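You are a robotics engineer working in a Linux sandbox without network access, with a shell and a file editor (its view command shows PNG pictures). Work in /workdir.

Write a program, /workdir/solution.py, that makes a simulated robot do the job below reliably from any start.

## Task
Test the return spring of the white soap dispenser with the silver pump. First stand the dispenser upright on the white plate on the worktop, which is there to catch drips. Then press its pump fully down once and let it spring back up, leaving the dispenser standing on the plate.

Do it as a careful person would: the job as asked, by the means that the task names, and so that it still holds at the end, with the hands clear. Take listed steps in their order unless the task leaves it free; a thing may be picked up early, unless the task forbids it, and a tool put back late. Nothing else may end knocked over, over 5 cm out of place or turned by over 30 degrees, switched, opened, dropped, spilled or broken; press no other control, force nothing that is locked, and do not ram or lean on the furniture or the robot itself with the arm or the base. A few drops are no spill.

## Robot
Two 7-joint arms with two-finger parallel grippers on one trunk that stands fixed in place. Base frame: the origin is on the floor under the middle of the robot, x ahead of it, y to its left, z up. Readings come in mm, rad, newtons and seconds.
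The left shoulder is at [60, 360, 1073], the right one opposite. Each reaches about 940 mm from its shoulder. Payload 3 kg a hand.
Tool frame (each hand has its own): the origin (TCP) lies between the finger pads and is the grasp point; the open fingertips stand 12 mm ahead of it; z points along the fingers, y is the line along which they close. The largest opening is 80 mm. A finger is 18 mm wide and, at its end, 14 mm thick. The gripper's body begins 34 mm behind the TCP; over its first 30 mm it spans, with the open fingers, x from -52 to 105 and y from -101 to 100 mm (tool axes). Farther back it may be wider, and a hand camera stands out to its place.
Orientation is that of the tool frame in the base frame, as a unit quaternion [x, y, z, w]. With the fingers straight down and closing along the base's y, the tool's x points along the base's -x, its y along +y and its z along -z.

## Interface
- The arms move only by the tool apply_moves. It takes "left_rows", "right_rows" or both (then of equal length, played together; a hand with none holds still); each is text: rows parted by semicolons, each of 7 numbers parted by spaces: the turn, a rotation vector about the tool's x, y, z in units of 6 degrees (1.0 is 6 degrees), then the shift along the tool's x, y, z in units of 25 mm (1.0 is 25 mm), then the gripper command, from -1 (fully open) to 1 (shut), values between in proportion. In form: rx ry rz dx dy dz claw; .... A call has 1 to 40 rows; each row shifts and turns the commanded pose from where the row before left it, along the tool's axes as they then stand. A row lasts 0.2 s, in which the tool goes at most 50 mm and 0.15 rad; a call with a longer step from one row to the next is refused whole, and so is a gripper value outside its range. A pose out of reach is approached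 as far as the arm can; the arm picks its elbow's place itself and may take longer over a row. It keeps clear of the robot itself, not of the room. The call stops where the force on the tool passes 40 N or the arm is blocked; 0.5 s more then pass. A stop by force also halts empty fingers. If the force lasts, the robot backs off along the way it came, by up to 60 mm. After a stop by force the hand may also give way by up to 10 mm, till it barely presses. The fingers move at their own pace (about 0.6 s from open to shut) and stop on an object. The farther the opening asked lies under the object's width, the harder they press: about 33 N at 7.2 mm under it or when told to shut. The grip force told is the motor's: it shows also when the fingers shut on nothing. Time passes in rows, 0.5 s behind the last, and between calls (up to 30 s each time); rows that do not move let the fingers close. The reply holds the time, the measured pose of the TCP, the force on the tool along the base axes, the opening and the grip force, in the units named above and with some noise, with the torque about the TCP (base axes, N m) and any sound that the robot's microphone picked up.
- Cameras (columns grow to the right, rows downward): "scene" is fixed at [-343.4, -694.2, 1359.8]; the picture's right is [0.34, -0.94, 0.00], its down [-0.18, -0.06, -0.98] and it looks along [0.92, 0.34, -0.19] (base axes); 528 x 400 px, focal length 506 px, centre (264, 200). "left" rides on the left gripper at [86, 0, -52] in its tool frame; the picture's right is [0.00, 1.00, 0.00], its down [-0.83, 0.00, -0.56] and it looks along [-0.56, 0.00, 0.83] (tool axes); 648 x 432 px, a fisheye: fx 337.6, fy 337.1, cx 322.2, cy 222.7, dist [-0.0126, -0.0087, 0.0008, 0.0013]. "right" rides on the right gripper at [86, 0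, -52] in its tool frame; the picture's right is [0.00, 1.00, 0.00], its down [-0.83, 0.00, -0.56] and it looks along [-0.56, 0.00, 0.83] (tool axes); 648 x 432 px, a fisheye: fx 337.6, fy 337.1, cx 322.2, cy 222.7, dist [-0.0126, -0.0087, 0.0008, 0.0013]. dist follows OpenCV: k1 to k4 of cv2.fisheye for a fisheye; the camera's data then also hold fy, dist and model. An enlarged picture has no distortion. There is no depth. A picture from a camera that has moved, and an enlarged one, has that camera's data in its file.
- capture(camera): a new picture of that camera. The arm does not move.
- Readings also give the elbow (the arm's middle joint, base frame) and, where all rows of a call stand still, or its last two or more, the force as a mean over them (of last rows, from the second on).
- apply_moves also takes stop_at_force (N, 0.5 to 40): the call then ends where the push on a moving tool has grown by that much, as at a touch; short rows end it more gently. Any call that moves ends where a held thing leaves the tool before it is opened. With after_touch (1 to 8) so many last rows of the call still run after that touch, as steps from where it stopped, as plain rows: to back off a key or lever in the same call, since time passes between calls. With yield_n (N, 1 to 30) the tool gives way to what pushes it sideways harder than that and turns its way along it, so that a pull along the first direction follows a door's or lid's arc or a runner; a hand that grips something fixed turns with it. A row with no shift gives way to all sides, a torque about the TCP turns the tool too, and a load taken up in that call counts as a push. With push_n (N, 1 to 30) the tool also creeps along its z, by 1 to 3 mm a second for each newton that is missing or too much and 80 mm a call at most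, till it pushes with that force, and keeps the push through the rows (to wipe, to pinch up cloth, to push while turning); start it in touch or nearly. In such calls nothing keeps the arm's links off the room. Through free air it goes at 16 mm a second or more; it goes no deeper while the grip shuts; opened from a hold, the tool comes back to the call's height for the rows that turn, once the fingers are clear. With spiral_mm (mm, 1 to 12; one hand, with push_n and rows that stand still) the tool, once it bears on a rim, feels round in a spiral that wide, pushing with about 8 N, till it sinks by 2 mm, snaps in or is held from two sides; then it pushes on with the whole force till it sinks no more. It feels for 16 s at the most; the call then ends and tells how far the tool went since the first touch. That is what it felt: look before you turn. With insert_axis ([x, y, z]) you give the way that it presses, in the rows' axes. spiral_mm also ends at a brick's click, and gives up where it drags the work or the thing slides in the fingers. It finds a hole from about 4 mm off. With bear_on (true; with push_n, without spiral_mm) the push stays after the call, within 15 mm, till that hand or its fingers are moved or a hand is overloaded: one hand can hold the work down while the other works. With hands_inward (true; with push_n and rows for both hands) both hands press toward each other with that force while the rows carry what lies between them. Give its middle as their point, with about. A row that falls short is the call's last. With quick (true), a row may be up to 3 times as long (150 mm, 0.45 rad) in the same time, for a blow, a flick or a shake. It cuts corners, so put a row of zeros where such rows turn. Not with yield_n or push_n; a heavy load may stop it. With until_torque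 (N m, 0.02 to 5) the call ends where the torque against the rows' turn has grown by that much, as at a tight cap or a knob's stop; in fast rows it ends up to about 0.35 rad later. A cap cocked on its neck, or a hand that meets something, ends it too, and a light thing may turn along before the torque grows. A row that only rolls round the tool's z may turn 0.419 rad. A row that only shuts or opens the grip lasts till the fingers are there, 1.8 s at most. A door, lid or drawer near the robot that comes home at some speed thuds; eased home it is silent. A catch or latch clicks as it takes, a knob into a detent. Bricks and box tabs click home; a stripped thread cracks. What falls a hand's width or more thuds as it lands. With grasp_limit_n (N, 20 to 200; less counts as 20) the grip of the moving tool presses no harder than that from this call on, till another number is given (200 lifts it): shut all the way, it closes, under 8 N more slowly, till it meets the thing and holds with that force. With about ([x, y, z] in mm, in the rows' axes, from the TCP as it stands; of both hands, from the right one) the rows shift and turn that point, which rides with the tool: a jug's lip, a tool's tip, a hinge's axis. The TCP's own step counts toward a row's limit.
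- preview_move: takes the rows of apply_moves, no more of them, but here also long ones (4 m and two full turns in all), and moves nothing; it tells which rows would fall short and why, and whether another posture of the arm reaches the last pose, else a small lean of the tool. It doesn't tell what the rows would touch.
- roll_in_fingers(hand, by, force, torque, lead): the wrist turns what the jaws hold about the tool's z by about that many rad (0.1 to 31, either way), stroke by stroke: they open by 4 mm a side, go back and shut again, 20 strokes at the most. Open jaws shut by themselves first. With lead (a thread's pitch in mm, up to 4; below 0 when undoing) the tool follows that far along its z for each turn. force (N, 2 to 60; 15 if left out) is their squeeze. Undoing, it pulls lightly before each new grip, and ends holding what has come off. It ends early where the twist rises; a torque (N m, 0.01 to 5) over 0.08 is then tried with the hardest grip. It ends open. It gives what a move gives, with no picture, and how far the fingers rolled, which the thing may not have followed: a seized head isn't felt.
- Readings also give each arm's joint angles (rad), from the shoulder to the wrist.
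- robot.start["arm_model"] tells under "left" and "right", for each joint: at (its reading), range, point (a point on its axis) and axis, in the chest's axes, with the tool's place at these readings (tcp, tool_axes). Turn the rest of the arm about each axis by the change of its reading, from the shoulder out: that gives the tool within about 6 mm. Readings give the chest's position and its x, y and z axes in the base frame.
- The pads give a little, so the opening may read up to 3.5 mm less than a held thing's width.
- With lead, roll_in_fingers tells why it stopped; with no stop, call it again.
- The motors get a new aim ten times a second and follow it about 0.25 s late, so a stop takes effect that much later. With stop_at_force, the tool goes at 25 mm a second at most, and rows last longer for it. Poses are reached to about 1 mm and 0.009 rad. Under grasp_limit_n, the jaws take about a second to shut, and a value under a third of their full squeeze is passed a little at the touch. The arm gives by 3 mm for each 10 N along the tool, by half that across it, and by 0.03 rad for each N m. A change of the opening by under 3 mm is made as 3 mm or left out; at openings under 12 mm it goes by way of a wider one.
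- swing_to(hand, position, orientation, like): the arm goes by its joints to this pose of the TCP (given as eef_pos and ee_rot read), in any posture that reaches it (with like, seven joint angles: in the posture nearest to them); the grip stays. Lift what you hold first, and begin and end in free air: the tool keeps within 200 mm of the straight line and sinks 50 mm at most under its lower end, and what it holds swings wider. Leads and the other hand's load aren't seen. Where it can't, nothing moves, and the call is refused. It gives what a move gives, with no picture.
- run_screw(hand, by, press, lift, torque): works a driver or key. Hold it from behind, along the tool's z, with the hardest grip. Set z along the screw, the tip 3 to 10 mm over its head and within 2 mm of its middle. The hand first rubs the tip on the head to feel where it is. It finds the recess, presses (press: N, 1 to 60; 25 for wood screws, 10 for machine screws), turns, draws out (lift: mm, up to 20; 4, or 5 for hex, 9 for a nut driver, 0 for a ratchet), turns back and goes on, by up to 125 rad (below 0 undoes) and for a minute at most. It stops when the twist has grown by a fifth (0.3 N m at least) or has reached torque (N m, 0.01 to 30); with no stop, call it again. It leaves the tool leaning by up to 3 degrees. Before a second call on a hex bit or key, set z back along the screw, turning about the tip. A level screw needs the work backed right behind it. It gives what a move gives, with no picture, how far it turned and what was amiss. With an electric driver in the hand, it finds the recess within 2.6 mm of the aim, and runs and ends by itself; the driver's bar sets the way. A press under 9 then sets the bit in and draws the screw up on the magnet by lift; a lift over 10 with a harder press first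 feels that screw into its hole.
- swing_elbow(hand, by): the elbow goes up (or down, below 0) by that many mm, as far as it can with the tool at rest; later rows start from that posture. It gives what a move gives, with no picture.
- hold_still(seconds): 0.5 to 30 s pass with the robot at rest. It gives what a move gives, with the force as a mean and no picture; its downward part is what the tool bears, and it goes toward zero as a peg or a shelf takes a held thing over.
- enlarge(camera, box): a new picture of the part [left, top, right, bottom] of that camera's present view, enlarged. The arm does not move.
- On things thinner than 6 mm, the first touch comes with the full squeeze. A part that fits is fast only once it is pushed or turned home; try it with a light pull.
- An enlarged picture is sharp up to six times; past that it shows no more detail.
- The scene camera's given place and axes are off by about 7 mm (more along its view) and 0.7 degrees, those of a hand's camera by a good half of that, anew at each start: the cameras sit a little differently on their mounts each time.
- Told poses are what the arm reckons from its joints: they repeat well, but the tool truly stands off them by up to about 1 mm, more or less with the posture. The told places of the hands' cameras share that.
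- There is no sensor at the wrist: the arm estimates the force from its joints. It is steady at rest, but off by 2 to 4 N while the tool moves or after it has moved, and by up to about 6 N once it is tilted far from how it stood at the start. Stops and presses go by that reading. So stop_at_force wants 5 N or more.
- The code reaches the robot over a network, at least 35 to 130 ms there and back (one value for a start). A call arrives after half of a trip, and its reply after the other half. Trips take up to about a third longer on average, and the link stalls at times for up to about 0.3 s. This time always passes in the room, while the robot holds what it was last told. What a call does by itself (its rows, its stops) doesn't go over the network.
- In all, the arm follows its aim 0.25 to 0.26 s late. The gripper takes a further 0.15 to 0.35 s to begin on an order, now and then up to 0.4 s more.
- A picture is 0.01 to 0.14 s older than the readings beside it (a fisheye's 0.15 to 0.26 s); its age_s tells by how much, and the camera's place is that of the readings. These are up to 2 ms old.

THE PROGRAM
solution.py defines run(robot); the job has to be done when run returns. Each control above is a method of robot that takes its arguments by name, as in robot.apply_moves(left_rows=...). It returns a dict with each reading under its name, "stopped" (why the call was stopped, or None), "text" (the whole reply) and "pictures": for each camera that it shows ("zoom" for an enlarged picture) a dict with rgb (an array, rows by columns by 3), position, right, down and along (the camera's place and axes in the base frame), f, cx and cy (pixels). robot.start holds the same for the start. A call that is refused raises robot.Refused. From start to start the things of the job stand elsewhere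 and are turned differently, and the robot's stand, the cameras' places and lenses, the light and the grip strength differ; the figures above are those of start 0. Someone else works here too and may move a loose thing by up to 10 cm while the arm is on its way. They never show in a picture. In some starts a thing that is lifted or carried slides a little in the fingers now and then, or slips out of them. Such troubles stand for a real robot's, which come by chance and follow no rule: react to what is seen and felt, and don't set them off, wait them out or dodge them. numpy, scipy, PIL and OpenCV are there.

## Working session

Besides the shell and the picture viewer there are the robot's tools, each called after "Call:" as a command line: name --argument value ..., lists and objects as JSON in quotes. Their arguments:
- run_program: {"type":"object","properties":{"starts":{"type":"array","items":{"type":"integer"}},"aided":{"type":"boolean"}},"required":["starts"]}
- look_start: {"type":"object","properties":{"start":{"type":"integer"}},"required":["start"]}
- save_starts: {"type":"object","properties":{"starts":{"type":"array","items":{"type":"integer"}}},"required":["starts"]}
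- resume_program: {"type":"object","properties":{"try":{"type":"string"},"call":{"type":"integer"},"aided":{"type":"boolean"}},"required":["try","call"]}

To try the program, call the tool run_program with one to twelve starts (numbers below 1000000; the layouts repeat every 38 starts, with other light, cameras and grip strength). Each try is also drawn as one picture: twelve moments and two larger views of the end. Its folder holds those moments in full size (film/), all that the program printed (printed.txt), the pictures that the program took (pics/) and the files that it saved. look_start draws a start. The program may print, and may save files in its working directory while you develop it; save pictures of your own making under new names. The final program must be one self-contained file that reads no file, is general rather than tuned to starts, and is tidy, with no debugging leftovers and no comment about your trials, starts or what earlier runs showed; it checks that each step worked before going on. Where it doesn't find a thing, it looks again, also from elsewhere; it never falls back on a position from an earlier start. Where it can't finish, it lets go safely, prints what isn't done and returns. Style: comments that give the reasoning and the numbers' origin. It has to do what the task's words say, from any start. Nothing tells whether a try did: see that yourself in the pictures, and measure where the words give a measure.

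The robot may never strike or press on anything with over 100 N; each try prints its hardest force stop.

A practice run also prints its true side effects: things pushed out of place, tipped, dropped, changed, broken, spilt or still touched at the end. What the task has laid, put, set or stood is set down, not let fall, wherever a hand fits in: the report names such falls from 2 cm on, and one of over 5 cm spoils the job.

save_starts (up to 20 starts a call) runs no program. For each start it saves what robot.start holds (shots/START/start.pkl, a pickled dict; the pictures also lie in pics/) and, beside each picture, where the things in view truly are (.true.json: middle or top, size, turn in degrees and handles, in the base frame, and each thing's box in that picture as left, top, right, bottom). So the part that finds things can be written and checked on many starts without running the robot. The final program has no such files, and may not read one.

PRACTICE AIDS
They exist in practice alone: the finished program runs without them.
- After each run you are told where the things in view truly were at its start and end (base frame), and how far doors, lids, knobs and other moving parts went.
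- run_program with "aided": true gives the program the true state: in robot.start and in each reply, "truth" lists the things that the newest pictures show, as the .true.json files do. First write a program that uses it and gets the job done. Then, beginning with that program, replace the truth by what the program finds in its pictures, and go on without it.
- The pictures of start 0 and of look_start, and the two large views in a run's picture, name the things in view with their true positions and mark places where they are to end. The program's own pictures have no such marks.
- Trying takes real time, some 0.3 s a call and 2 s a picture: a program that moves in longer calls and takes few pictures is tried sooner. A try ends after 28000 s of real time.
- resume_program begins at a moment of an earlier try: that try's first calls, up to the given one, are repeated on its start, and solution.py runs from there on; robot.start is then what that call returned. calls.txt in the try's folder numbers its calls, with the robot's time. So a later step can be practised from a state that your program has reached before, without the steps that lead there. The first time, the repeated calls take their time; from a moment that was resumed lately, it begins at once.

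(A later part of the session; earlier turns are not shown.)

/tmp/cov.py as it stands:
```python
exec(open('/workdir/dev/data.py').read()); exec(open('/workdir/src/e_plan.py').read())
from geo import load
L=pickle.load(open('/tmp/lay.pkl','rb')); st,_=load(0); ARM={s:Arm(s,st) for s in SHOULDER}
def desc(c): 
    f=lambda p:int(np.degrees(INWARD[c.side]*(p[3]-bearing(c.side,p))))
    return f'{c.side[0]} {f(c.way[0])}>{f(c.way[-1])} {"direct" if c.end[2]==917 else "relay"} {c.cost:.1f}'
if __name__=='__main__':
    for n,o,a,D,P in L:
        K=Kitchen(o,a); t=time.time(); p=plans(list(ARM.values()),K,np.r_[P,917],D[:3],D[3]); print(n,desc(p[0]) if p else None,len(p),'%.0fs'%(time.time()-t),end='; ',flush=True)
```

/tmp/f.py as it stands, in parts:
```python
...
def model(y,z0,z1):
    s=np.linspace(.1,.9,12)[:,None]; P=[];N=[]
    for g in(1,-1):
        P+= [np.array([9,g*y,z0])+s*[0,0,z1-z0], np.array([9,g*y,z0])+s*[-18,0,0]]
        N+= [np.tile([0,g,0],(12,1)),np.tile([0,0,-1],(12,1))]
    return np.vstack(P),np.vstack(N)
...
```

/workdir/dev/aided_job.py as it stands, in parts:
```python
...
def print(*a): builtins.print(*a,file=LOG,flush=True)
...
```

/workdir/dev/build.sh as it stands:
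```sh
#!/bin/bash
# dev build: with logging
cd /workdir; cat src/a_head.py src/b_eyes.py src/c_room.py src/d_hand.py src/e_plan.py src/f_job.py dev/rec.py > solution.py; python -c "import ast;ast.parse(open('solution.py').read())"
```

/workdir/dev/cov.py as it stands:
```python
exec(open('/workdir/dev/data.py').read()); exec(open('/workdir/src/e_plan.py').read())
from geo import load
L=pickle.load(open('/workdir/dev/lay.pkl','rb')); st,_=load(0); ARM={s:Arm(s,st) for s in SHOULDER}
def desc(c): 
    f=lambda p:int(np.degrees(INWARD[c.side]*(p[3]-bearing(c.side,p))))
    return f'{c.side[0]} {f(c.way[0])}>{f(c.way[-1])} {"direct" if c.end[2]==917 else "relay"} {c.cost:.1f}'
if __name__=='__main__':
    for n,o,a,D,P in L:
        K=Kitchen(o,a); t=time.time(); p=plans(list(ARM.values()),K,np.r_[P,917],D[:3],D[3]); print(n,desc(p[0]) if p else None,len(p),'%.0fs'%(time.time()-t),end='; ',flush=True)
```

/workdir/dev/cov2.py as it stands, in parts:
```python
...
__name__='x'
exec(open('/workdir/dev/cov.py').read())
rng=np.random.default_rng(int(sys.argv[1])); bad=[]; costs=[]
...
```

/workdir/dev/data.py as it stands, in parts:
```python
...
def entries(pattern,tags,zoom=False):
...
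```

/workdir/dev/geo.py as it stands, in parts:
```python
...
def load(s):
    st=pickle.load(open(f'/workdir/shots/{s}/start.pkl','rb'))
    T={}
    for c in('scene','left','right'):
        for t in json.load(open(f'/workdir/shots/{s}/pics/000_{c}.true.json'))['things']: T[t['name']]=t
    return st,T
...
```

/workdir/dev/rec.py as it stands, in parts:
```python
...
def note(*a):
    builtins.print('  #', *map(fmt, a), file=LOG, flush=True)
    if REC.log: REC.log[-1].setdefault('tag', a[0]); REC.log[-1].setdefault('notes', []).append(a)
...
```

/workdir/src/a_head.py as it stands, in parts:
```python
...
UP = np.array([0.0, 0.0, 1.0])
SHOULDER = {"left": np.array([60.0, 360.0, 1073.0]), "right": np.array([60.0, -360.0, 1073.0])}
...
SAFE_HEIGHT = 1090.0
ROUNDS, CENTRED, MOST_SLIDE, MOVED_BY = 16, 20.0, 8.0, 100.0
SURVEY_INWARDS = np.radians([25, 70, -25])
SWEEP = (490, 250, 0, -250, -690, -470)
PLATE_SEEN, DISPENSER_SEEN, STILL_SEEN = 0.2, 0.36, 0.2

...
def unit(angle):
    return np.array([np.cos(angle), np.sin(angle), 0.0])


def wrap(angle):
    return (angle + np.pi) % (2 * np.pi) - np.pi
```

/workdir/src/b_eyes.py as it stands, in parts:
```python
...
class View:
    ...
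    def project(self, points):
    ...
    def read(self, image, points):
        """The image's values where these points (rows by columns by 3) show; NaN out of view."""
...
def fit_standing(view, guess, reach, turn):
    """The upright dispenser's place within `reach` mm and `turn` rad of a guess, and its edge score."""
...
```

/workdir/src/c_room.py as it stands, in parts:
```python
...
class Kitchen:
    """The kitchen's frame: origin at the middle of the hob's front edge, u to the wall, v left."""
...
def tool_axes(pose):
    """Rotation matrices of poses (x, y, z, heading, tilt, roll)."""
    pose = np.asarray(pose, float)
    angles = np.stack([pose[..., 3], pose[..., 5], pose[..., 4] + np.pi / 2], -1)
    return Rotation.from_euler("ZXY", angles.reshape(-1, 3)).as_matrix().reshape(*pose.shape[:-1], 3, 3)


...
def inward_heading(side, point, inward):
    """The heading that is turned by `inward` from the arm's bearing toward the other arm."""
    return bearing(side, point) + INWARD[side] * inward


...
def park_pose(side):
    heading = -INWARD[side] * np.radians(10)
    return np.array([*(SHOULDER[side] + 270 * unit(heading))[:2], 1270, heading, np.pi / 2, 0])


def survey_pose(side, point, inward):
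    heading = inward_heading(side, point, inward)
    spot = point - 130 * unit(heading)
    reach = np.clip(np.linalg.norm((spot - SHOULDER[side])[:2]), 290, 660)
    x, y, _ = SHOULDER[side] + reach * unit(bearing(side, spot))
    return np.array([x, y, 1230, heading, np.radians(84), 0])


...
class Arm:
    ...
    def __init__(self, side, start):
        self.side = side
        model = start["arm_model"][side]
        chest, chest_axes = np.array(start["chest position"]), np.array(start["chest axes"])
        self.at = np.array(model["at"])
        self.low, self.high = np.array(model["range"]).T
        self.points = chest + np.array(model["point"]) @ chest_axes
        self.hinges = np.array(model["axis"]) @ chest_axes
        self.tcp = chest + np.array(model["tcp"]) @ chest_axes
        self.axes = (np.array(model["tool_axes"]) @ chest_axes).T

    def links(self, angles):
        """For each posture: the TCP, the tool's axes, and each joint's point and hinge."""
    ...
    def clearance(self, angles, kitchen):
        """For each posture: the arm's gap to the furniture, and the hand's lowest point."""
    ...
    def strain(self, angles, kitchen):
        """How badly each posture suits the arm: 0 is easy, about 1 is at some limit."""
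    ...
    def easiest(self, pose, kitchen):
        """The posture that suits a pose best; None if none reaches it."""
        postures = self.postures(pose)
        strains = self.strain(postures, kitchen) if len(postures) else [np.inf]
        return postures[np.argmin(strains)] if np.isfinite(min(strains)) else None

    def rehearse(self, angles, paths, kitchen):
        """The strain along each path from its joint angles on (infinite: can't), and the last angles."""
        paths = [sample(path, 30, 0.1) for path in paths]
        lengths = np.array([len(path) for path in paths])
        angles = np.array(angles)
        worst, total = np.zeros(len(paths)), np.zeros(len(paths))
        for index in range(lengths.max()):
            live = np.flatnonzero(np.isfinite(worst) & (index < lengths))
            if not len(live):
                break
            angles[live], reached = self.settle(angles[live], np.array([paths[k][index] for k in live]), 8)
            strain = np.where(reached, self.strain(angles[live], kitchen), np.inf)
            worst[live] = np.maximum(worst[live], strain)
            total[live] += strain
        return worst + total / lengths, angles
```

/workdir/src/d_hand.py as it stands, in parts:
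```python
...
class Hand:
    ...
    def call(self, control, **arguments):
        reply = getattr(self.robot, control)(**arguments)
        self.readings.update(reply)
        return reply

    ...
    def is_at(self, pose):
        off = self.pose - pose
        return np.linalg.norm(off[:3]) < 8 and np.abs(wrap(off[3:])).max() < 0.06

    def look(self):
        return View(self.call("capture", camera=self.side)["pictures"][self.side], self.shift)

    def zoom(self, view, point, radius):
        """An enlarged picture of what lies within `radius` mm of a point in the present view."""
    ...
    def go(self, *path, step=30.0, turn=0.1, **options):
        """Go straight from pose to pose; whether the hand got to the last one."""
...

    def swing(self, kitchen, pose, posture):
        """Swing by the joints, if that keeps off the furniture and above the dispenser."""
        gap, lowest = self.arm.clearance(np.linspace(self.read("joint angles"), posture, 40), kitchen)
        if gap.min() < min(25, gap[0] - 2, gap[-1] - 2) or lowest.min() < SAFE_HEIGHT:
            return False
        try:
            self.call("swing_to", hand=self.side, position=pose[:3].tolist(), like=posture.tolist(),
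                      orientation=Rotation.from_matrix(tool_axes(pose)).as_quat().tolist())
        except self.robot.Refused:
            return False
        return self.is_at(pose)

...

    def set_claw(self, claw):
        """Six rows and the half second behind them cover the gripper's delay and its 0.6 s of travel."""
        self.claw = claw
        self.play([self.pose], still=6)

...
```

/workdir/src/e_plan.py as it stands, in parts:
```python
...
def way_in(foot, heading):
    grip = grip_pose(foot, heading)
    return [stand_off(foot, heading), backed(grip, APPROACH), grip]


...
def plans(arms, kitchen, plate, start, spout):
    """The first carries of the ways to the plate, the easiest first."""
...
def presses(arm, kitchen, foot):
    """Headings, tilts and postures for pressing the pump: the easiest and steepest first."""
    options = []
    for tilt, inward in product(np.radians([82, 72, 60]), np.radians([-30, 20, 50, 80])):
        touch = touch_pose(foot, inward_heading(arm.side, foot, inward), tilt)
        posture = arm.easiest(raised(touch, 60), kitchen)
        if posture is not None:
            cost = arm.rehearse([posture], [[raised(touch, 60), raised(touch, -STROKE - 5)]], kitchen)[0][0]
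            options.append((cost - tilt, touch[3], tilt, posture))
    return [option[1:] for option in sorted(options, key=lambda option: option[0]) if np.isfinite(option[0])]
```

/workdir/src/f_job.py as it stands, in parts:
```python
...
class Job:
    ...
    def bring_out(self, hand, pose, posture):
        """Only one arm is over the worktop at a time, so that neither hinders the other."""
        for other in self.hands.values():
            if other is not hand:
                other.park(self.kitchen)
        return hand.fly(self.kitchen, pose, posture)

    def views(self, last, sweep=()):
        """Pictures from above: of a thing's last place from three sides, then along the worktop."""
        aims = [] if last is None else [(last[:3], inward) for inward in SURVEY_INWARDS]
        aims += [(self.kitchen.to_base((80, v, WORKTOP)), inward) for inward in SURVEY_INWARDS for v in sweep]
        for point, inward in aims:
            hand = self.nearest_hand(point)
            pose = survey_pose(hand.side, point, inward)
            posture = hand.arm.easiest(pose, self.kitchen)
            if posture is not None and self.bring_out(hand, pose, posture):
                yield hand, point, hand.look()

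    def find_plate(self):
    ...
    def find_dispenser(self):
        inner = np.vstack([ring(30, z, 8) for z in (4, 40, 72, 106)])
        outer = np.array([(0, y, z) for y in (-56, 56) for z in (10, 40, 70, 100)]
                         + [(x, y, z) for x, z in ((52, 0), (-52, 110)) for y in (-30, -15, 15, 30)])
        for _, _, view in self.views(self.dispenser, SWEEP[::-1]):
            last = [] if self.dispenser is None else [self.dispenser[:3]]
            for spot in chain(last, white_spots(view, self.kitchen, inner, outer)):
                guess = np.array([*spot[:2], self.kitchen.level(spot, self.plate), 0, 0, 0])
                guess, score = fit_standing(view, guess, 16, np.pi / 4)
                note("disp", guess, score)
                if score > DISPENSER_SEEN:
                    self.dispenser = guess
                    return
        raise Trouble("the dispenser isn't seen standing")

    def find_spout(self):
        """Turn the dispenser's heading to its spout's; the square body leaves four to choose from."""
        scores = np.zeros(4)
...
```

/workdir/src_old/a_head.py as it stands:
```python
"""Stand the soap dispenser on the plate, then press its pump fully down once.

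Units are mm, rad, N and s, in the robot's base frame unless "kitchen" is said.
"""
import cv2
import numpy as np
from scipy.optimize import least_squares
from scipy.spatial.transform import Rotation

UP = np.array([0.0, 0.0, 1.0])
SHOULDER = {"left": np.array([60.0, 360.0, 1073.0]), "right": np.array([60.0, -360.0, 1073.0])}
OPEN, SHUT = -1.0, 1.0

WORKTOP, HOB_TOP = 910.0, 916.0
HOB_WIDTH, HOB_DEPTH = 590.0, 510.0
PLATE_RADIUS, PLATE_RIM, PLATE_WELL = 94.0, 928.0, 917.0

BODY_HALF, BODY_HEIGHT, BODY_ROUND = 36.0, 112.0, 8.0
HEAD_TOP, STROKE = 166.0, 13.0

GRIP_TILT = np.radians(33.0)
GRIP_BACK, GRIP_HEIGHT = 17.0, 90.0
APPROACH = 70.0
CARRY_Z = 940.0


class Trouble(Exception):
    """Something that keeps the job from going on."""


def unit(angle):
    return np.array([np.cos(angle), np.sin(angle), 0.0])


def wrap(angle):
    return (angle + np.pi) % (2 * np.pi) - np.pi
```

View /tmp/s.png

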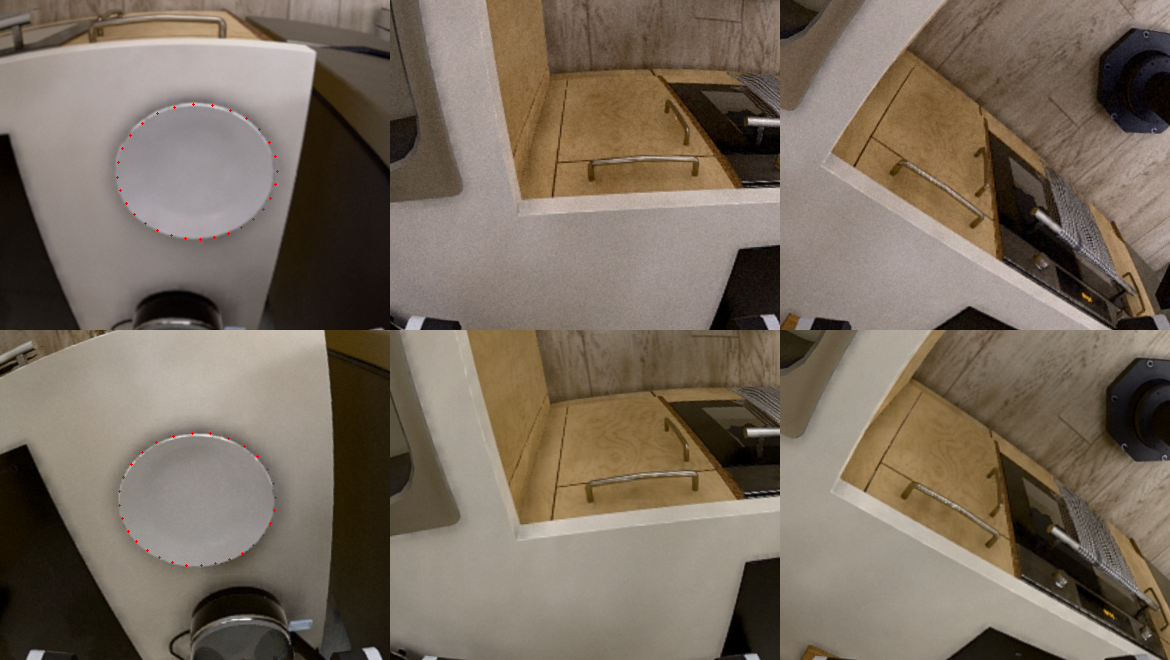

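```bash
cd /workdir; sed -n '/# down/,$p' runs/012_start40/log.txt | cut -c1-110 | head -24; python - <<'E'
exec(open('/workdir/dev/data.py').read())
L=pickle.load(open('/workdir/runs/012_start40/log.pkl','rb'))
for e in L[-5:]: print(e['n'],e['read']['left_joint angles'],e['read']['left_eef_pos'])
print(L[0]['read']['arm_model']['left']['range'])
E
tail -28 runs/012_start40/calls.txt | cut -c1-150 | head -12
```

```text
  # down 915.75 [207.69, 770.86, 917.0]
98 apply 128.1 l [212.7, 755.7, 1003.4] F [-3.8, 3.5, 0.6] gap 80.0 | D [207.0, 771.0, 981.0] -160.0 0 P [206.
99 apply 130.4 l [233.2, 701.1, 1041.3] F [-4.5, 1.8, 1.2] gap 80.0 | D [207.0, 771.0, 981.0] -160.0 0 P [206.
100 apply 132.6 l [235.9, 692.5, 1133.0] F [-1.4, 0.7, 0.4] gap 80.0 | D [207.0, 771.0, 981.0] -160.0 0 P [206
101 apply 137.4 l [325.8, 407.3, 1270.1] F [-1.6, 0.0, -0.6] gap 80.0 | D [207.0, 771.0, 981.0] -160.0 0 P [20
102 swing 140.1 r [705.2, -221.0, 1229.7] F [-1.9, -0.9, -0.5] gap 80.0 | D [207.0, 771.0, 981.0] -160.0 0 P [
103 captu 140.1 r [705.2, -221.0, 1229.7] F [-1.9, -0.9, -0.5] gap 80.0 | D [207.0, 771.0, 981.0] -160.0 0 P [
  # plate [1216.76, 113.37, 917.0] 0.16
104 swing 144.1 r [325.5, -407.3, 1269.9] F [-0.2, 0.6, 0.4] gap 80.0 | D [207.0, 771.0, 981.0] -160.0 0 P [20
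105 swing 146.8 r [712.4, -261.2, 1230.1] F [-0.9, 0.1, 0.9] gap 80.0 | D [207.0, 771.0, 981.0] -160.0 0 P [20
106 captu 146.8 r [712.4, -261.2, 1230.1] F [-0.9, 0.1, 0.9] gap 80.0 | D [207.0, 771.0, 981.0] -160.0 0 P [20
  # plate [1213.82, 106.02, 917.0] 0.14
107 swing 150.8 r [325.4, -407.3, 1270.2] F [2.7, 1.1, 1.1] gap 80.0 | D [207.0, 771.0, 981.0] -160.0 0 P [206
108 swing 153.7 r [685.2, -147.3, 1229.8] F [-0.1, -0.6, -1.1] gap 80.0 | D [207.0, 771.0, 981.0] -160.0 0 P [
109 captu 153.7 r [685.2, -147.3, 1229.8] F [-0.1, -0.6, -1.1] gap 80.0 | D [207.0, 771.0, 981.0] -160.0 0 P [
  # plate [1269.05, -216.54, 917.0] 0.13
110 swing 157.6 r [325.7, -407.0, 1270.1] F [0.2, 0.5, -0.2] gap 80.0 | D [207.0, 771.0, 981.0] -160.0 0 P [20
94 [1.107, 1.056, -1.653, 2.908, 1.028, 0.101, 0.36] [242.8, 730.8, 1028.0]
96 [0.969, 1.08, -1.632, 2.871, 1.009, 0.126, 0.389] [213.7, 755.4, 1028.5]
103 [1.963, 1.07, -2.674, 2.255, 0.433, 1.881, -0.623] [326.2, 407.7, 1270.2]
106 [1.963, 1.072, -2.674, 2.255, 0.433, 1.881, -0.623] [326.1, 407.6, 1270.3]
109 [1.962, 1.072, -2.674, 2.255, 0.433, 1.881, -0.623] [326.4, 408.0, 1270.2]
[[-2.86234, 2.86234], [-1.72788, 1.72788], [-2.86234, 2.86234], [0.10472, 3.03687], [-2.86234, 2.86234], [-0.57596, 3.12414], [-3.64774, 2.07694]]
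83 111.6 s apply_moves
84 111.7 s capture
85 113.5 s apply_moves
86 113.6 s capture
87 115.4 s apply_moves
88 115.5 s capture
89 117.3 s apply_moves
90 117.3 s capture
91 119.1 s apply_moves
92 119.2 s capture
93 121.0 s apply_moves
94 121.1 s capture
```

View /workdir/runs/012_start40/film.png

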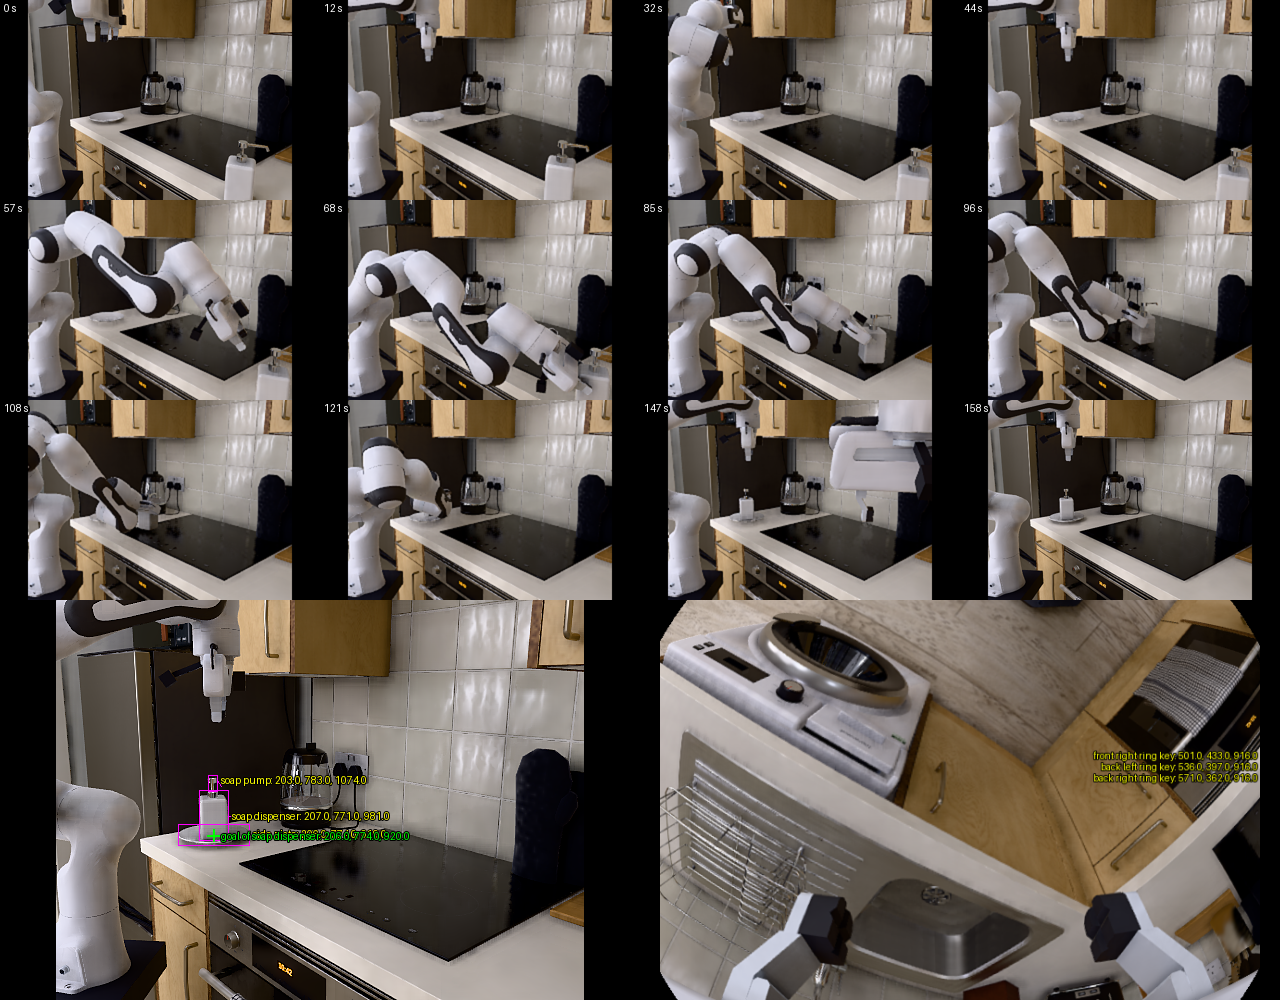

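```bash
cd /workdir; python - <<'E'
s=open('src/c_room.py').read()
s=s.replace('''    def rehearse(self''','''    def swings_clear(self, starts, ends, kitchen):
        """Which swings by the joints keep off the furniture and above the dispenser."""
        angles = np.linspace(starts, ends, 25)
        gap, lowest = (x.reshape(25, -1) for x in self.clearance(angles.reshape(-1, 7), kitchen))
        return ((gap.min(0) > np.minimum(gap[[0, -1]].min(0) - 2, 25))
                & (lowest.min(0) > np.minimum(lowest[0] - 2, SAFE_HEIGHT)))

    def stopovers(self, start, goal, kitchen):
        """Postures that a clear swing leads to: the goal, then those that see it, then the nearest to it."""
        stops = (np.linspace(start, goal, 600) + self.random.normal(0, 0.4, (600, 7))).clip(self.low, self.high)
        gap, lowest = self.clearance(stops, kitchen)
        stops = np.vstack([goal, stops[(gap > 30) & (lowest > SAFE_HEIGHT) & (self.strain(stops, kitchen) < 1)]])
        stops = stops[self.swings_clear(start, stops, kitchen)]
        if not len(stops):
            return stops
        there, onward = np.linalg.norm(stops - start, axis=1), np.linalg.norm(goal - stops, axis=1)
        return stops[np.argsort(np.where(self.swings_clear(stops, goal, kitchen), there, 100) + onward)]

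    def rehearse(self''')
s=s.replace('''        self.axes = (np.array(model["tool_axes"]) @ chest_axes).T
''','''        self.axes = (np.array(model["tool_axes"]) @ chest_axes).T
        self.random = np.random.default_rng(0)
''')
open('src/c_room.py','w').write(s)
s=open('src/d_hand.py').read()
a=s.index('    def swing(self'); b=s.index('    def set_claw')
s=s[:a]+'''    def swing(self, position, axes, posture):
        try:
            return not self.call("swing_to", hand=self.side, position=position.tolist(), like=posture.tolist(),
                                 orientation=Rotation.from_matrix(axes).as_quat().tolist())["stopped"]
        except self.robot.Refused:
            return False

    def fly(self, kitchen, pose, posture):
        """Swing the empty hand to a pose above the things, by stopovers where the straight swing isn't clear."""
        for _ in range(5):
            for stop in self.arm.stopovers(self.read("joint angles"), posture, kitchen)[:6]:
                if np.array_equal(stop, posture):
                    if self.swing(pose[:3], tool_axes(pose), posture):
                        return self.is_at(pose)
                elif self.swing(*(x[0] for x in self.arm.links(stop[None])[:2]), stop):
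                    break
        return False

    def park(self, kitchen):
        """Draw the empty hand back in front of its shoulder."""
        pose = park_pose(self.side)
        if not self.is_at(pose) and not self.fly(kitchen, pose, self.arm.easiest(pose, kitchen)):
            self.go(pose)

'''+s[b:]
open('src/d_hand.py','w').write(s)
E
cat > dev/t_fly.py <<'E'
__name__='x'
exec(open('/workdir/dev/cov.py').read())
def hops(arm,a,b,K):
    for n in range(5):
        s=arm.stopovers(a,b,K)
        if len(s):
            a=s[0]
            if np.array_equal(a,b): return n+1
    return 0
for n,o,a,D,P in L[int(sys.argv[1])::2]:
    K=Kitchen(o,a); P=np.r_[P,917]; st,_=load(int(n[4:])); out=[]; t=time.time()
    park={s:ARM[s].easiest(park_pose(s),K) for s in ARM}
    for s in ARM: out.append(hops(ARM[s],np.array(st[s+'_joint angles']),park[s],K))
    sv=[ARM['left'].easiest(survey_pose('left',P,i),K) for i in SURVEY_INWARDS]
    out.append([hops(ARM['left'],np.array(st['left_joint angles']),q,K) if q is not None else '-' for q in sv])
    s=min(ARM,key=lambda s:np.linalg.norm(D[:3]-SHOULDER[s])); sd=[ARM[s].easiest(survey_pose(s,D[:3],i),K) for i in SURVEY_INWARDS]
    out.append([hops(ARM[s],park[s],q,K) if q is not None else '-' for q in sd])
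    for c in plans(list(ARM.values()),K,P,D[:3],D[3])[:3]:
        arm=ARM[c.side]; _,q=arm.rehearse([c.posture],[[*way_in(D[:3],c.way[0,3]),*c.way,*c.way_out]],K)
        out.append((hops(arm,park[c.side],c.posture,K),hops(arm,q[0],park[c.side],K),hops(arm,q[0],[x for x in sv if x is not None][0],K) if c.side=='left' else '-'))
    pr=presses(ARM['left'],K,P)
    print(n,str(out).replace("'","").replace(', ',' '),len(pr),[round(np.degrees(pr[0][1]))],'%.0fs'%(time.time()-t),flush=True)
E
export OMP_NUM_THREADS=1; python dev/t_fly.py 0 > /tmp/f0 & python dev/t_fly.py 1; wait; cat /tmp/f0
```

```text
shot1 [1 1 [1 - 1] [1 1 1] (1 1 -) (1 1 -) (1 1 -)] 11 [82] 5s
shot3 [1 1 [2 - 1] [1 1 1] (1 1 -) (1 1 -) (1 1 -)] 6 [72] 11s
shot5 [1 1 [- - 1] [1 1 1] (1 2 3) (1 2 3) (1 1 2)] 4 [82] 8s
shot7 [1 1 [- - 1] [1 1 1] (1 1 -) (1 1 -) (1 1 -)] 10 [82] 5s
shot9 [1 1 [1 2 1] [1 1 1] (1 1 2) (1 1 2) (1 1 2)] 12 [82] 11s
shot11 [1 1 [1 - 1] [1 1 1] (1 1 -) (1 1 -) (1 1 -)] 11 [82] 12s
shot13 [1 1 [- - 1] [1 1 1] (1 1 -) (1 1 -) (1 1 -)] 1 [60] 6s
shot15 [1 1 [1 - 1] [1 1 1] (1 1 -) (1 1 -) (1 1 -)] 12 [82] 5s
shot17 [1 1 [1 1 1] [1 1 1] (1 1 -) (1 1 -) (1 1 -)] 12 [82] 6s
shot19 [1 1 [1 - 1] [1 1 1] (1 1 -) (1 1 -) (1 1 -)] 12 [82] 5s
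shot21 [1 1 [- - 1] [1 1 1] (1 1 -) (1 1 -) (1 1 -)] 11 [82] 5s
shot23 [1 1 [1 - 1] [1 1 1] (1 1 -) (1 1 -) (1 1 -)] 12 [82] 5s
shot25 [1 1 [- - 1] [1 1 1] (1 2 -) (1 1 -) (1 1 -)] 2 [72] 6s
shot27 [1 1 [1 - 1] [1 1 1] (1 1 -) (1 1 -) (1 2 -)] 12 [82] 5s
shot0 [1 1 [1 - 1] [1 1 1] (1 1 -) (1 1 -)] 12 [82] 5s
shot2 [1 1 [1 - 1] [1 1 1] (1 2 3) (1 2 0) (1 2 5)] 11 [82] 7s
shot4 [1 1 [1 - 1] [1 1 1] (1 1 -) (1 1 -) (1 1 -)] 4 [60] 5s
shot6 [1 1 [- - 1] [1 1 1] (1 1 -) (1 1 -) (1 1 -)] 11 [82] 5s
shot8 [1 1 [1 1 1] [1 1 1] (1 1 -) (1 1 -) (1 1 -)] 9 [72] 5s
shot10 [1 1 [- - 2] [1 1 1] (1 4 4) (2 3 4) (1 1 1)] 3 [82] 9s
shot12 [1 1 [1 - 1] [1 1 1] (1 2 0) (1 2 3) (1 2 3)] 11 [82] 6s
shot14 [1 1 [1 1 1] [1 1 1] (1 1 -) (1 1 -) (1 1 -)] 12 [82] 6s
shot16 [1 1 [1 - 1] [1 1 1] (1 1 -) (1 1 -) (1 1 -)] 12 [82] 5s
shot18 [1 1 [- - 1] [1 1 1] (1 1 -) (1 1 -) (1 1 -)] 11 [82] 8s
shot20 [1 1 [1 - 1] [1 1 1] (1 2 2) (1 1 2) (1 2 2)] 12 [82] 10s
shot22 [1 1 [- - 2] [1 - 1] (1 1 -) (1 1 -) (1 1 -)] 2 [60] 7s
shot24 [1 1 [1 - 1] [1 1 1] (1 1 -) (1 1 -) (1 1 -)] 6 [72] 5s
shot26 [1 1 [1 - 1] [1 1 1] (1 1 -) (1 1 -) (1 1 -)] 12 [82] 5s
```

```bash
cd /workdir; cat > dev/t_disp.py <<'E'
exec(open('/workdir/dev/data.py').read())
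for e in entries(sys.argv[1],('plate','disp')):
    for a in e['notes']:
        if a[0]=='disp':
            err=np.linalg.norm(a[1][:2]-e['D'][:2])
            if (err<15 and (a[2]<0.45 or err>6)) or (err>=15 and a[2]>0.25):
                g,s=fit_standing(e['view'],e['D'],6,0.1)
                print(e['name'],e['n'],'err %.0f yaw %.0f score %.2f'%(err,np.degrees(wrap(4*(a[1][3]-e['D'][3]))/4),a[2]),'at truth %.2f'%s,'dist',round(np.linalg.norm(e['view'].position-e['D'][:3])),e['view'].project(e['D'][:3]+55*UP).round())
E
python dev/t_disp.py '012*'
```

```text
012_start39 86 err 3 yaw 0 score 0.41 at truth 0.41 dist 416 [320. 203.]
012_start39 118 err 3 yaw -1 score 0.44 at truth 0.44 dist 418 [322. 204.]
012_start40 21 err 4 yaw -1 score 0.33 at truth 0.42 dist 458 [341. 247.]
012_start40 21 err 4 yaw 5 score 0.36 at truth 0.42 dist 458 [341. 247.]
012_start41 6 err 3 yaw -0 score 0.35 at truth 0.35 dist 453 [306. 233.]
012_start41 6 err 4 yaw -6 score 0.22 at truth 0.35 dist 453 [306. 233.]
012_start41 9 err 3 yaw 0 score 0.43 at truth 0.43 dist 512 [443. 257.]
012_start56 23 err 1 yaw 1 score 0.45 at truth 0.45 dist 444 [267. 204.]
```

```bash
cd /workdir; python - <<'E'
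s=open('src/c_room.py').read()
a=s.index('    def stopovers('); b=s.index('    def rehearse(')
s=s[:a]+'''    def stopovers(self, start, goal, kitchen):
        """The first postures of the ways to a goal in one to three clear swings, the shortest first."""
        stops = (np.linspace(start, goal, 900) + self.random.normal(0, 0.45, (900, 7))).clip(self.low, self.high)
        gap, lowest = self.clearance(stops, kitchen)
        stops = np.vstack([goal, stops[(gap > 30) & (lowest > SAFE_HEIGHT) & (self.strain(stops, kitchen) < 1)]])
        firsts = stops[self.swings_clear(start, stops, kitchen)]
        lasts = stops[self.swings_clear(stops, goal, kitchen)]
        if not len(firsts):
            return firsts
        between = np.linalg.norm(firsts[:, None] - lasts, axis=2)
        lasts, between = lasts[between.argmin(1)], between.min(1)
        length = np.linalg.norm(firsts - start, axis=1) + between + np.linalg.norm(goal - lasts, axis=1)
        order = np.argsort(length + 2 * (between > 0))
        return firsts[order[self.swings_clear(firsts, lasts, kitchen)[order]]]

'''+s[b:]
s=s.replace('''def survey_pose(side, point, inward):
    heading = inward_heading(side, point, inward)
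    spot = point - 130 * unit(heading)''','''def survey_pose(side, point, inward, back):
    heading = inward_heading(side, point, inward)
    spot = point - back * unit(heading)''')
open('src/c_room.py','w').write(s)
s=open('src/a_head.py').read()
s=s.replace("SURVEY_INWARDS = np.radians([25, 70, -25])","SURVEY_INWARDS = np.radians([20, -25, 65, -65])")
open('src/a_head.py','w').write(s)
s=open('src/e_plan.py').read()
s=s.replace("np.radians([82, 72, 60]), np.radians([-30, 20, 50, 80])","np.radians([82, 72, 60, 48]), np.radians([-60, -35, -15, 20, 50, 80])")
open('src/e_plan.py','w').write(s)
s=open('src/f_job.py').read()
s=s.replace('''            pose = survey_pose(hand.side, point, inward)
            posture = hand.arm.easiest(pose, self.kitchen)
            if posture is not None and self.bring_out(hand, pose, posture):
                yield hand, point, hand.look()
''','''            for back in (130, 230):
                pose = survey_pose(hand.side, point, inward, back)
                posture = hand.arm.easiest(pose, self.kitchen)
                if posture is not None and self.bring_out(hand, pose, posture):
                    yield hand, point, hand.look()
                    break
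''')
s=s.replace('''        return hand.fly(self.kitchen, pose, posture)
''','''        if hand.fly(self.kitchen, pose, posture):
            return True
        hand.park(self.kitchen)
        return hand.fly(self.kitchen, pose, posture)
''')
s=s.replace('''        for _, _, view in self.views(self.dispenser, SWEEP[::-1]):''','''        for hand, _, view in self.views(self.dispenser, SWEEP[::-1]):''')
s=s.replace('''                note("disp", guess, score)
                if score > DISPENSER_SEEN:
                    self.dispenser = guess
                    return
''','''                note("disp", guess, score)
                if score > WORTH_A_ZOOM:
                    guess, score = fit_standing(hand.zoom(view, guess[:3] + 90 * UP, 130), guess, 10, np.pi / 4)
                    note("disp", guess, score)
                    if score > DISPENSER_SEEN:
                        self.dispenser = guess
                        return
''')
open('src/f_job.py','w').write(s)
s=open('src/a_head.py').read()
s=s.replace("PLATE_SEEN, DISPENSER_SEEN, STILL_SEEN = 0.2, 0.36, 0.2","PLATE_SEEN, DISPENSER_SEEN, WORTH_A_ZOOM, STILL_SEEN = 0.26, 0.36, 0.24, 0.2")
open('src/a_head.py','w').write(s)
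s=open('dev/t_fly.py').read()
s=s.replace("ARM['left'].easiest(survey_pose('left',P,i),K)","sq('left',P,i,K)").replace("ARM[s].easiest(survey_pose(s,D[:3],i),K)","sq(s,D[:3],i,K)").replace("def hops","""def sq(s,p,i,K):
    q=ARM[s].easiest(survey_pose(s,p,i,130),K)
    return q if q is not None else ARM[s].easiest(survey_pose(s,p,i,230),K)
def hops""").replace("print(n,str","if max(int(c) for c in str(out) if c.isdigit())>2 or '0' in str(out) or len(pr)<8 or sum(q is None for q in sv)>1: print(n,str")
open('dev/t_fly.py','w').write(s)
E
export OMP_NUM_THREADS=1; python dev/t_fly.py 0 > /tmp/f0 & python dev/t_fly.py 1; wait; cat /tmp/f0
```

```text
shot5 [1 1 [- 1 - 1] [1 1 1 1] (1 2 3) (1 2 3) (1 1 2)] 14 [82] 14s
shot13 [1 1 [- 1 - 2] [1 1 1 1] (1 1 -) (1 1 -) (1 1 -)] 7 [72] 13s
shot25 [1 1 [- 1 - 1] [1 1 1 1] (1 2 -) (1 1 -) (1 1 -)] 9 [72] 12s
shot2 [1 1 [1 1 - 2] [1 1 1 1] (1 2 3) (1 2 0) (1 3 0)] 22 [82] 14s
shot10 [1 1 [- 2 - 2] [1 1 1 1] (1 3 3) (2 3 3) (1 1 1)] 12 [82] 15s
shot12 [1 1 [1 1 - 1] [1 1 1 1] (1 2 5) (1 2 2) (1 2 3)] 22 [82] 13s
shot18 [1 1 [- 1 - 1] [1 1 1 1] (1 1 -) (1 1 -) (1 1 -)] 21 [82] 14s
shot22 [1 1 [- 2 - 1] [1 1 1 2] (1 1 -) (1 1 -) (1 1 -)] 6 [60] 14s
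```

```bash
cd /workdir; dev/build.sh
```

```text
(no output)
```

Call:
run_program --starts '[1,78,79,48,49,50]' --aided true

```text
start 1: the program ran to its end; ended at 159 s after 122 calls; force stops 0; side effects: none; picture: runs/013_start1/film.png
truly, at the start (base frame, mm): soap dispenser middle [665.0, -604.0, 974.0], turned -9.0 degrees; side plate middle [537.0, 362.0, 919.0], turned 171.0 degrees; soap pump middle [663.0, -616.0, 1067.0], slid to -0.0 (shut 0.0, open 13.0); front left ring key middle [560.0, 2.0, 916.0], slid to -0.0 (shut 0.0, open 2.0); front right ring key middle [560.0, -48.0, 916.0], slid to -0.0 (shut 0.0, open 2.0); back left ring key middle [560.0, -98.0, 916.0], slid to -0.0 (shut 0.0, open 2.0); back right ring key middle [560.0, -148.0, 916.0], slid to -0.0 (shut 0.0, open 2.0); hob minus key middle [560.0, -228.0, 916.0], slid to -0.0 (shut 0.0, open 2.0); hob power key middle [560.0, -328.0, 916.0], slid to -0.0 (shut 0.0, open 2.0)
truly, at the end (base frame, mm): soap dispenser middle [534.0, 364.0, 981.0], turned 77.0 degrees; side plate middle [537.0, 362.0, 919.0], turned 171.0 degrees; soap pump middle [546.0, 362.0, 1074.0], slid to -0.0 (shut 0.0, open 13.0); hob power key middle [560.0, -328.0, 916.0], slid to -0.0 (shut 0.0, open 2.0); hob plus key middle [560.0, -268.0, 916.0], slid to -0.0 (shut 0.0, open 2.0)
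truly, parts that move: soap pump slides from 0 (shut) to 13 (open) mm: -0 at the start, -0 to 13 on the way, -0 at the end; front left ring key slides from 0 (shut) to 2 (open) mm: -0 at the start, -0 to -0 on the way, -0 at the end; front right ring key slides from 0 (shut) to 2 (open) mm: -0 at the start, -0 to -0 on the way, -0 at the end; back left ring key slides from 0 (shut) to 2 (open) mm: -0 at the start, -0 to -0 on the way, -0 at the end; back right ring key slides from 0 (shut) to 2 (open) mm: -0 at the start, -0 to -0 on the way, -0 at the end; hob minus key slides from 0 (shut) to 2 (open) mm: -0 at the start, -0 to -0 on the way, -0 at the end; hob power key slides from 0 (shut) to 2 (open) mm: -0 at the start, -0 to -0 on the way, -0 at the end; hob plus key slides from 0 (shut) to 2 (open) mm: -0 at the start, -0 to -0 on the way, -0 at the end
Done: the dispenser stands on the plate; its pump was pressed once and sprang back.

start 78: the program ran to its end; ended at 204 s after 153 calls; force stops 0; side effects: none; picture: runs/013_start78/film.png
truly, at the start (base frame, mm): soap dispenser middle [767.0, 47.0, 974.0], turned 73.0 degrees; side plate middle [206.0, 774.0, 919.0], turned 45.0 degrees; soap pump middle [779.0, 44.0, 1067.0], slid to -0.0 (shut 0.0, open 13.0); front left ring key middle [465.0, 468.0, 916.0], slid to -0.0 (shut 0.0, open 2.0); front right ring key middle [501.0, 433.0, 916.0], slid to -0.0 (shut 0.0, open 2.0); back left ring key middle [536.0, 397.0, 916.0], slid to -0.0 (shut 0.0, open 2.0)
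truly, at the end (base frame, mm): soap dispenser middle [208.0, 775.0, 981.0], turned -130.0 degrees; side plate middle [207.0, 774.0, 919.0], turned 45.0 degrees; soap pump middle [198.0, 783.0, 1074.0], slid to -0.0 (shut 0.0, open 13.0); front left ring key middle [465.0, 468.0, 916.0], slid to -0.0 (shut 0.0, open 2.0); front right ring key middle [501.0, 433.0, 916.0], slid to -0.0 (shut 0.0, open 2.0); back left ring key middle [536.0, 397.0, 916.0], slid to -0.0 (shut 0.0, open 2.0); back right ring key middle [571.0, 362.0, 916.0], slid to -0.0 (shut 0.0, open 2.0)
truly, parts that move: soap pump slides from 0 (shut) to 13 (open) mm: -0 at the start, -0 to 13 on the way, -0 at the end; front left ring key slides from 0 (shut) to 2 (open) mm: -0 at the start, -0 to -0 on the way, -0 at the end; front right ring key slides from 0 (shut) to 2 (open) mm: -0 at the start, -0 to -0 on the way, -0 at the end; back left ring key slides from 0 (shut) to 2 (open) mm: -0 at the start, -0 to -0 on the way, -0 at the end; kettle lid turns from 0 (shut) to 80 (open) degrees: -0 at the start, -0 to -0 on the way, -0 at the end; back right ring key slides from 0 (shut) to 2 (open) mm: -0 at the start, -0 to -0 on the way, -0 at the end; hob minus key slides from 0 (shut) to 2 (open) mm: -0 at the start, -0 to -0 on the way, -0 at the end; hob plus key slides from 0 (shut) to 2 (open) mm: -0 at the start, -0 to -0 on the way, -0 at the end
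Done: the dispenser stands on the plate; its pump was pressed once and sprang back.

start 79: the program ran to its end; ended at 254 s after 174 calls; force stops 0; side effects: none; picture: runs/013_start79/film.png
truly, at the start (base frame, mm): soap dispenser middle [795.0, 2.0, 974.0], turned 153.0 degrees; side plate middle [288.0, 716.0, 919.0], turned -127.0 degrees; soap pump middle [801.0, 13.0, 1067.0], slid to -0.0 (shut 0.0, open 13.0); front left ring key middle [465.0, 397.0, 916.0], slid to -0.0 (shut 0.0, open 2.0); front right ring key middle [501.0, 362.0, 916.0], slid to -0.0 (shut 0.0, open 2.0); kettle lid middle [445.0, 898.0, 1138.0], turned to -0.0 degrees (shut 0.0, open 80.0); back left ring key middle [536.0, 327.0, 916.0], slid to -0.0 (shut 0.0, open 2.0)
truly, at the end (base frame, mm): soap dispenser middle [288.0, 718.0, 981.0], turned -147.0 degrees; side plate middle [289.0, 716.0, 919.0], turned -127.0 degrees; soap pump middle [282.0, 728.0, 1074.0], slid to -0.0 (shut 0.0, open 13.0); front left ring key middle [465.0, 397.0, 916.0], slid to -0.0 (shut 0.0, open 2.0); front right ring key middle [501.0, 362.0, 916.0], slid to -0.0 (shut 0.0, open 2.0); back left ring key middle [536.0, 327.0, 916.0], slid to -0.0 (shut 0.0, open 2.0); back right ring key middle [571.0, 291.0, 916.0], slid to -0.0 (shut 0.0, open 2.0)
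truly, parts that move: soap pump slides from 0 (shut) to 13 (open) mm: -0 at the start, -0 to 13 on the way, -0 at the end; front left ring key slides from 0 (shut) to 2 (open) mm: -0 at the start, -0 to -0 on the way, -0 at the end; front right ring key slides from 0 (shut) to 2 (open) mm: -0 at the start, -0 to -0 on the way, -0 at the end; kettle lid turns from 0 (shut) to 80 (open) degrees: -0 at the start, -0 to -0 on the way, -0 at the end; back left ring key slides from 0 (shut) to 2 (open) mm: -0 at the start, -0 to -0 on the way, -0 at the end; kettle drawer slides from 0 (shut) to 404 (open) mm: 0 at the start, 0 to 0 on the way, 0 at the end; oven function dial turns from 0 (shut) to 180 (open) degrees: 0 at the start, 0 to 0 on the way, 0 at the end; hob power key slides from 0 (shut) to 2 (open) mm: -0 at the start, -0 to -0 on the way, -0 at the end
Done: the dispenser stands on the plate; its pump was pressed once and sprang back.

start 48: the program ran to its end; ended at 362 s after 195 calls; force stops 0; side effects: none; picture: runs/013_start48/film.png
truly, at the start (base frame, mm): soap dispenser middle [904.0, 158.0, 974.0], turned 39.0 degrees; side plate middle [170.0, 729.0, 919.0], turned -44.0 degrees; soap pump middle [912.0, 148.0, 1067.0], slid to -0.0 (shut 0.0, open 13.0); hob minus key middle [628.0, 235.0, 916.0], slid to -0.0 (shut 0.0, open 2.0); hob plus key middle [656.0, 206.0, 916.0], slid to -0.0 (shut 0.0, open 2.0); back right ring key middle [571.0, 291.0, 916.0], slid to -0.0 (shut 0.0, open 2.0); hob power key middle [699.0, 164.0, 916.0], slid to -0.0 (shut 0.0, open 2.0); back left ring key middle [536.0, 327.0, 916.0], slid to -0.0 (shut 0.0, open 2.0); front left ring key middle [465.0, 397.0, 916.0],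 slid to -0.0 (shut 0.0, open 2.0)
truly, at the end (base frame, mm): soap dispenser middle [217.0, 724.0, 987.0], turned 160.0 degrees; side plate middle [173.0, 729.0, 919.0], turned -39.0 degrees; soap pump middle [204.0, 742.0, 1078.0], slid to -0.0 (shut 0.0, open 13.0); front left ring key middle [465.0, 397.0, 916.0], slid to -0.0 (shut 0.0, open 2.0); front right ring key middle [501.0, 362.0, 916.0], slid to -0.0 (shut 0.0, open 2.0); back left ring key middle [536.0, 327.0, 916.0], slid to -0.0 (shut 0.0, open 2.0); back right ring key middle [571.0, 291.0, 916.0], slid to -0.0 (shut 0.0, open 2.0)
truly, parts that move: soap pump slides from 0 (shut) to 13 (open) mm: -0 at the start, -0 to -0 on the way, -0 at the end; hob minus key slides from 0 (shut) to 2 (open) mm: -0 at the start, -0 to -0 on the way, -0 at the end; hob plus key slides from 0 (shut) to 2 (open) mm: -0 at the start, -0 to -0 on the way, -0 at the end; back right ring key slides from 0 (shut) to 2 (open) mm: -0 at the start, -0 to -0 on the way, -0 at the end; hob power key slides from 0 (shut) to 2 (open) mm: -0 at the start, -0 to -0 on the way, -0 at the end; back left ring key slides from 0 (shut) to 2 (open) mm: -0 at the start, -0 to -0 on the way, -0 at the end; front left ring key slides from 0 (shut) to 2 (open) mm: -0 at the start, -0 to -0 on the way, -0 at the end; kettle lid turns from 0 (shut) to 80 (open) degrees: -0 at the start, -0 to -0 on the way, -0 at the end
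Not done: standing the dispenser on the plate and pressing the pump: the dispenser isn't seen standing.

start 49: the program ran to its end; ended at 343 s after 221 calls; force stops 0; side effects: none; picture: runs/013_start49/film.png
truly, at the start (base frame, mm): soap dispenser middle [859.0, -81.0, 974.0], turned 66.0 degrees; side plate middle [142.0, 698.0, 919.0], turned 88.0 degrees; soap pump middle [870.0, -86.0, 1067.0], slid to -0.0 (shut 0.0, open 13.0); back left ring key middle [501.0, 362.0, 916.0], slid to -0.0 (shut 0.0, open 2.0); front right ring key middle [465.0, 397.0, 916.0], slid to -0.0 (shut 0.0, open 2.0); back right ring key middle [536.0, 327.0, 916.0], slid to -0.0 (shut 0.0, open 2.0); front left ring key middle [430.0, 433.0, 916.0], slid to -0.0 (shut 0.0, open 2.0); hob minus key middle [593.0, 270.0, 916.0], slid to -0.0 (shut 0.0, open 2.0); hob plus key middle [621.0, 242.0, 916.0], slid to -0.0 (shut 0.0, open 2.0); hob power key middle [663.0, 199.0, 916.0], slid to -0.0 (shut 0.0, open 2.0)
truly, at the end (base frame, mm): soap dispenser middle [139.0, 699.0, 981.0], turned 142.0 degrees; side plate middle [142.0, 698.0, 919.0], turned 88.0 degrees; soap pump middle [147.0, 709.0, 1074.0], slid to -0.0 (shut 0.0, open 13.0); front left ring key middle [430.0, 433.0, 916.0], slid to -0.0 (shut 0.0, open 2.0); front right ring key middle [465.0, 397.0, 916.0], slid to -0.0 (shut 0.0, open 2.0); back left ring key middle [501.0, 362.0, 916.0], slid to -0.0 (shut 0.0, open 2.0); back right ring key middle [536.0, 327.0, 916.0], slid to -0.0 (shut 0.0, open 2.0)
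truly, parts that move: soap pump slides from 0 (shut) to 13 (open) mm: -0 at the start, -0 to 13 on the way, -0 at the end; back left ring key slides from 0 (shut) to 2 (open) mm: -0 at the start, -0 to -0 on the way, -0 at the end; front right ring key slides from 0 (shut) to 2 (open) mm: -0 at the start, -0 to -0 on the way, -0 at the end; back right ring key slides from 0 (shut) to 2 (open) mm: -0 at the start, -0 to -0 on the way, -0 at the end; front left ring key slides from 0 (shut) to 2 (open) mm: -0 at the start, -0 to -0 on the way, -0 at the end; hob minus key slides from 0 (shut) to 2 (open) mm: -0 at the start, -0 to -0 on the way, -0 at the end; hob plus key slides from 0 (shut) to 2 (open) mm: -0 at the start, -0 to -0 on the way, -0 at the end; hob power key slides from 0 (shut) to 2 (open) mm: -0 at the start, -0 to -0 on the way, -0 at the end
Done: the dispenser stands on the plate; its pump was pressed once and sprang back.

start 50: the program ran to its end; ended at 158 s after 120 calls; force stops 0; side effects: none; picture: runs/013_start50/film.png
truly, at the start (base frame, mm): soap dispenser middle [908.0, 100.0, 974.0], turned 81.0 degrees; side plate middle [262.0, 747.0, 919.0], turned 67.0 degrees; soap pump middle [920.0, 98.0, 1067.0], slid to -0.0 (shut 0.0, open 13.0)
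truly, at the end (base frame, mm): soap dispenser middle [262.0, 748.0, 981.0], turned -168.0 degrees; side plate middle [262.0, 747.0, 919.0], turned 67.0 degrees; soap pump middle [259.0, 760.0, 1074.0], slid to -0.0 (shut 0.0, open 13.0); front left ring key middle [501.0, 433.0, 916.0], slid to -0.0 (shut 0.0, open 2.0); front right ring key middle [536.0, 397.0, 916.0], slid to -0.0 (shut 0.0, open 2.0); back left ring key middle [571.0, 362.0, 916.0], slid to -0.0 (shut 0.0, open 2.0)
truly, parts that move: soap pump slides from 0 (shut) to 13 (open) mm: -0 at the start, -0 to 13 on the way, -0 at the end; kettle lid turns from 0 (shut) to 80 (open) degrees: -0 at the start, -0 to -0 on the way, -0 at the end; front right ring key slides from 0 (shut) to 2 (open) mm: -0 at the start, -0 to -0 on the way, -0 at the end; back left ring key slides from 0 (shut) to 2 (open) mm: -0 at the start, -0 to -0 on the way, -0 at the end; front left ring key slides from 0 (shut) to 2 (open) mm: -0 at the start, -0 to -0 on the way, -0 at the end; back right ring key slides from 0 (shut) to 2 (open) mm: -0 at the start, -0 to -0 on the way, -0 at the end; hob minus key slides from 0 (shut) to 2 (open) mm: -0 at the start, -0 to -0 on the way, -0 at the end; hob plus key slides from 0 (shut) to 2 (open) mm: -0 at the start, -0 to -0 on the way, -0 at the end
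Done: the dispenser stands on the plate; its pump was pressed once and sprang back.
```

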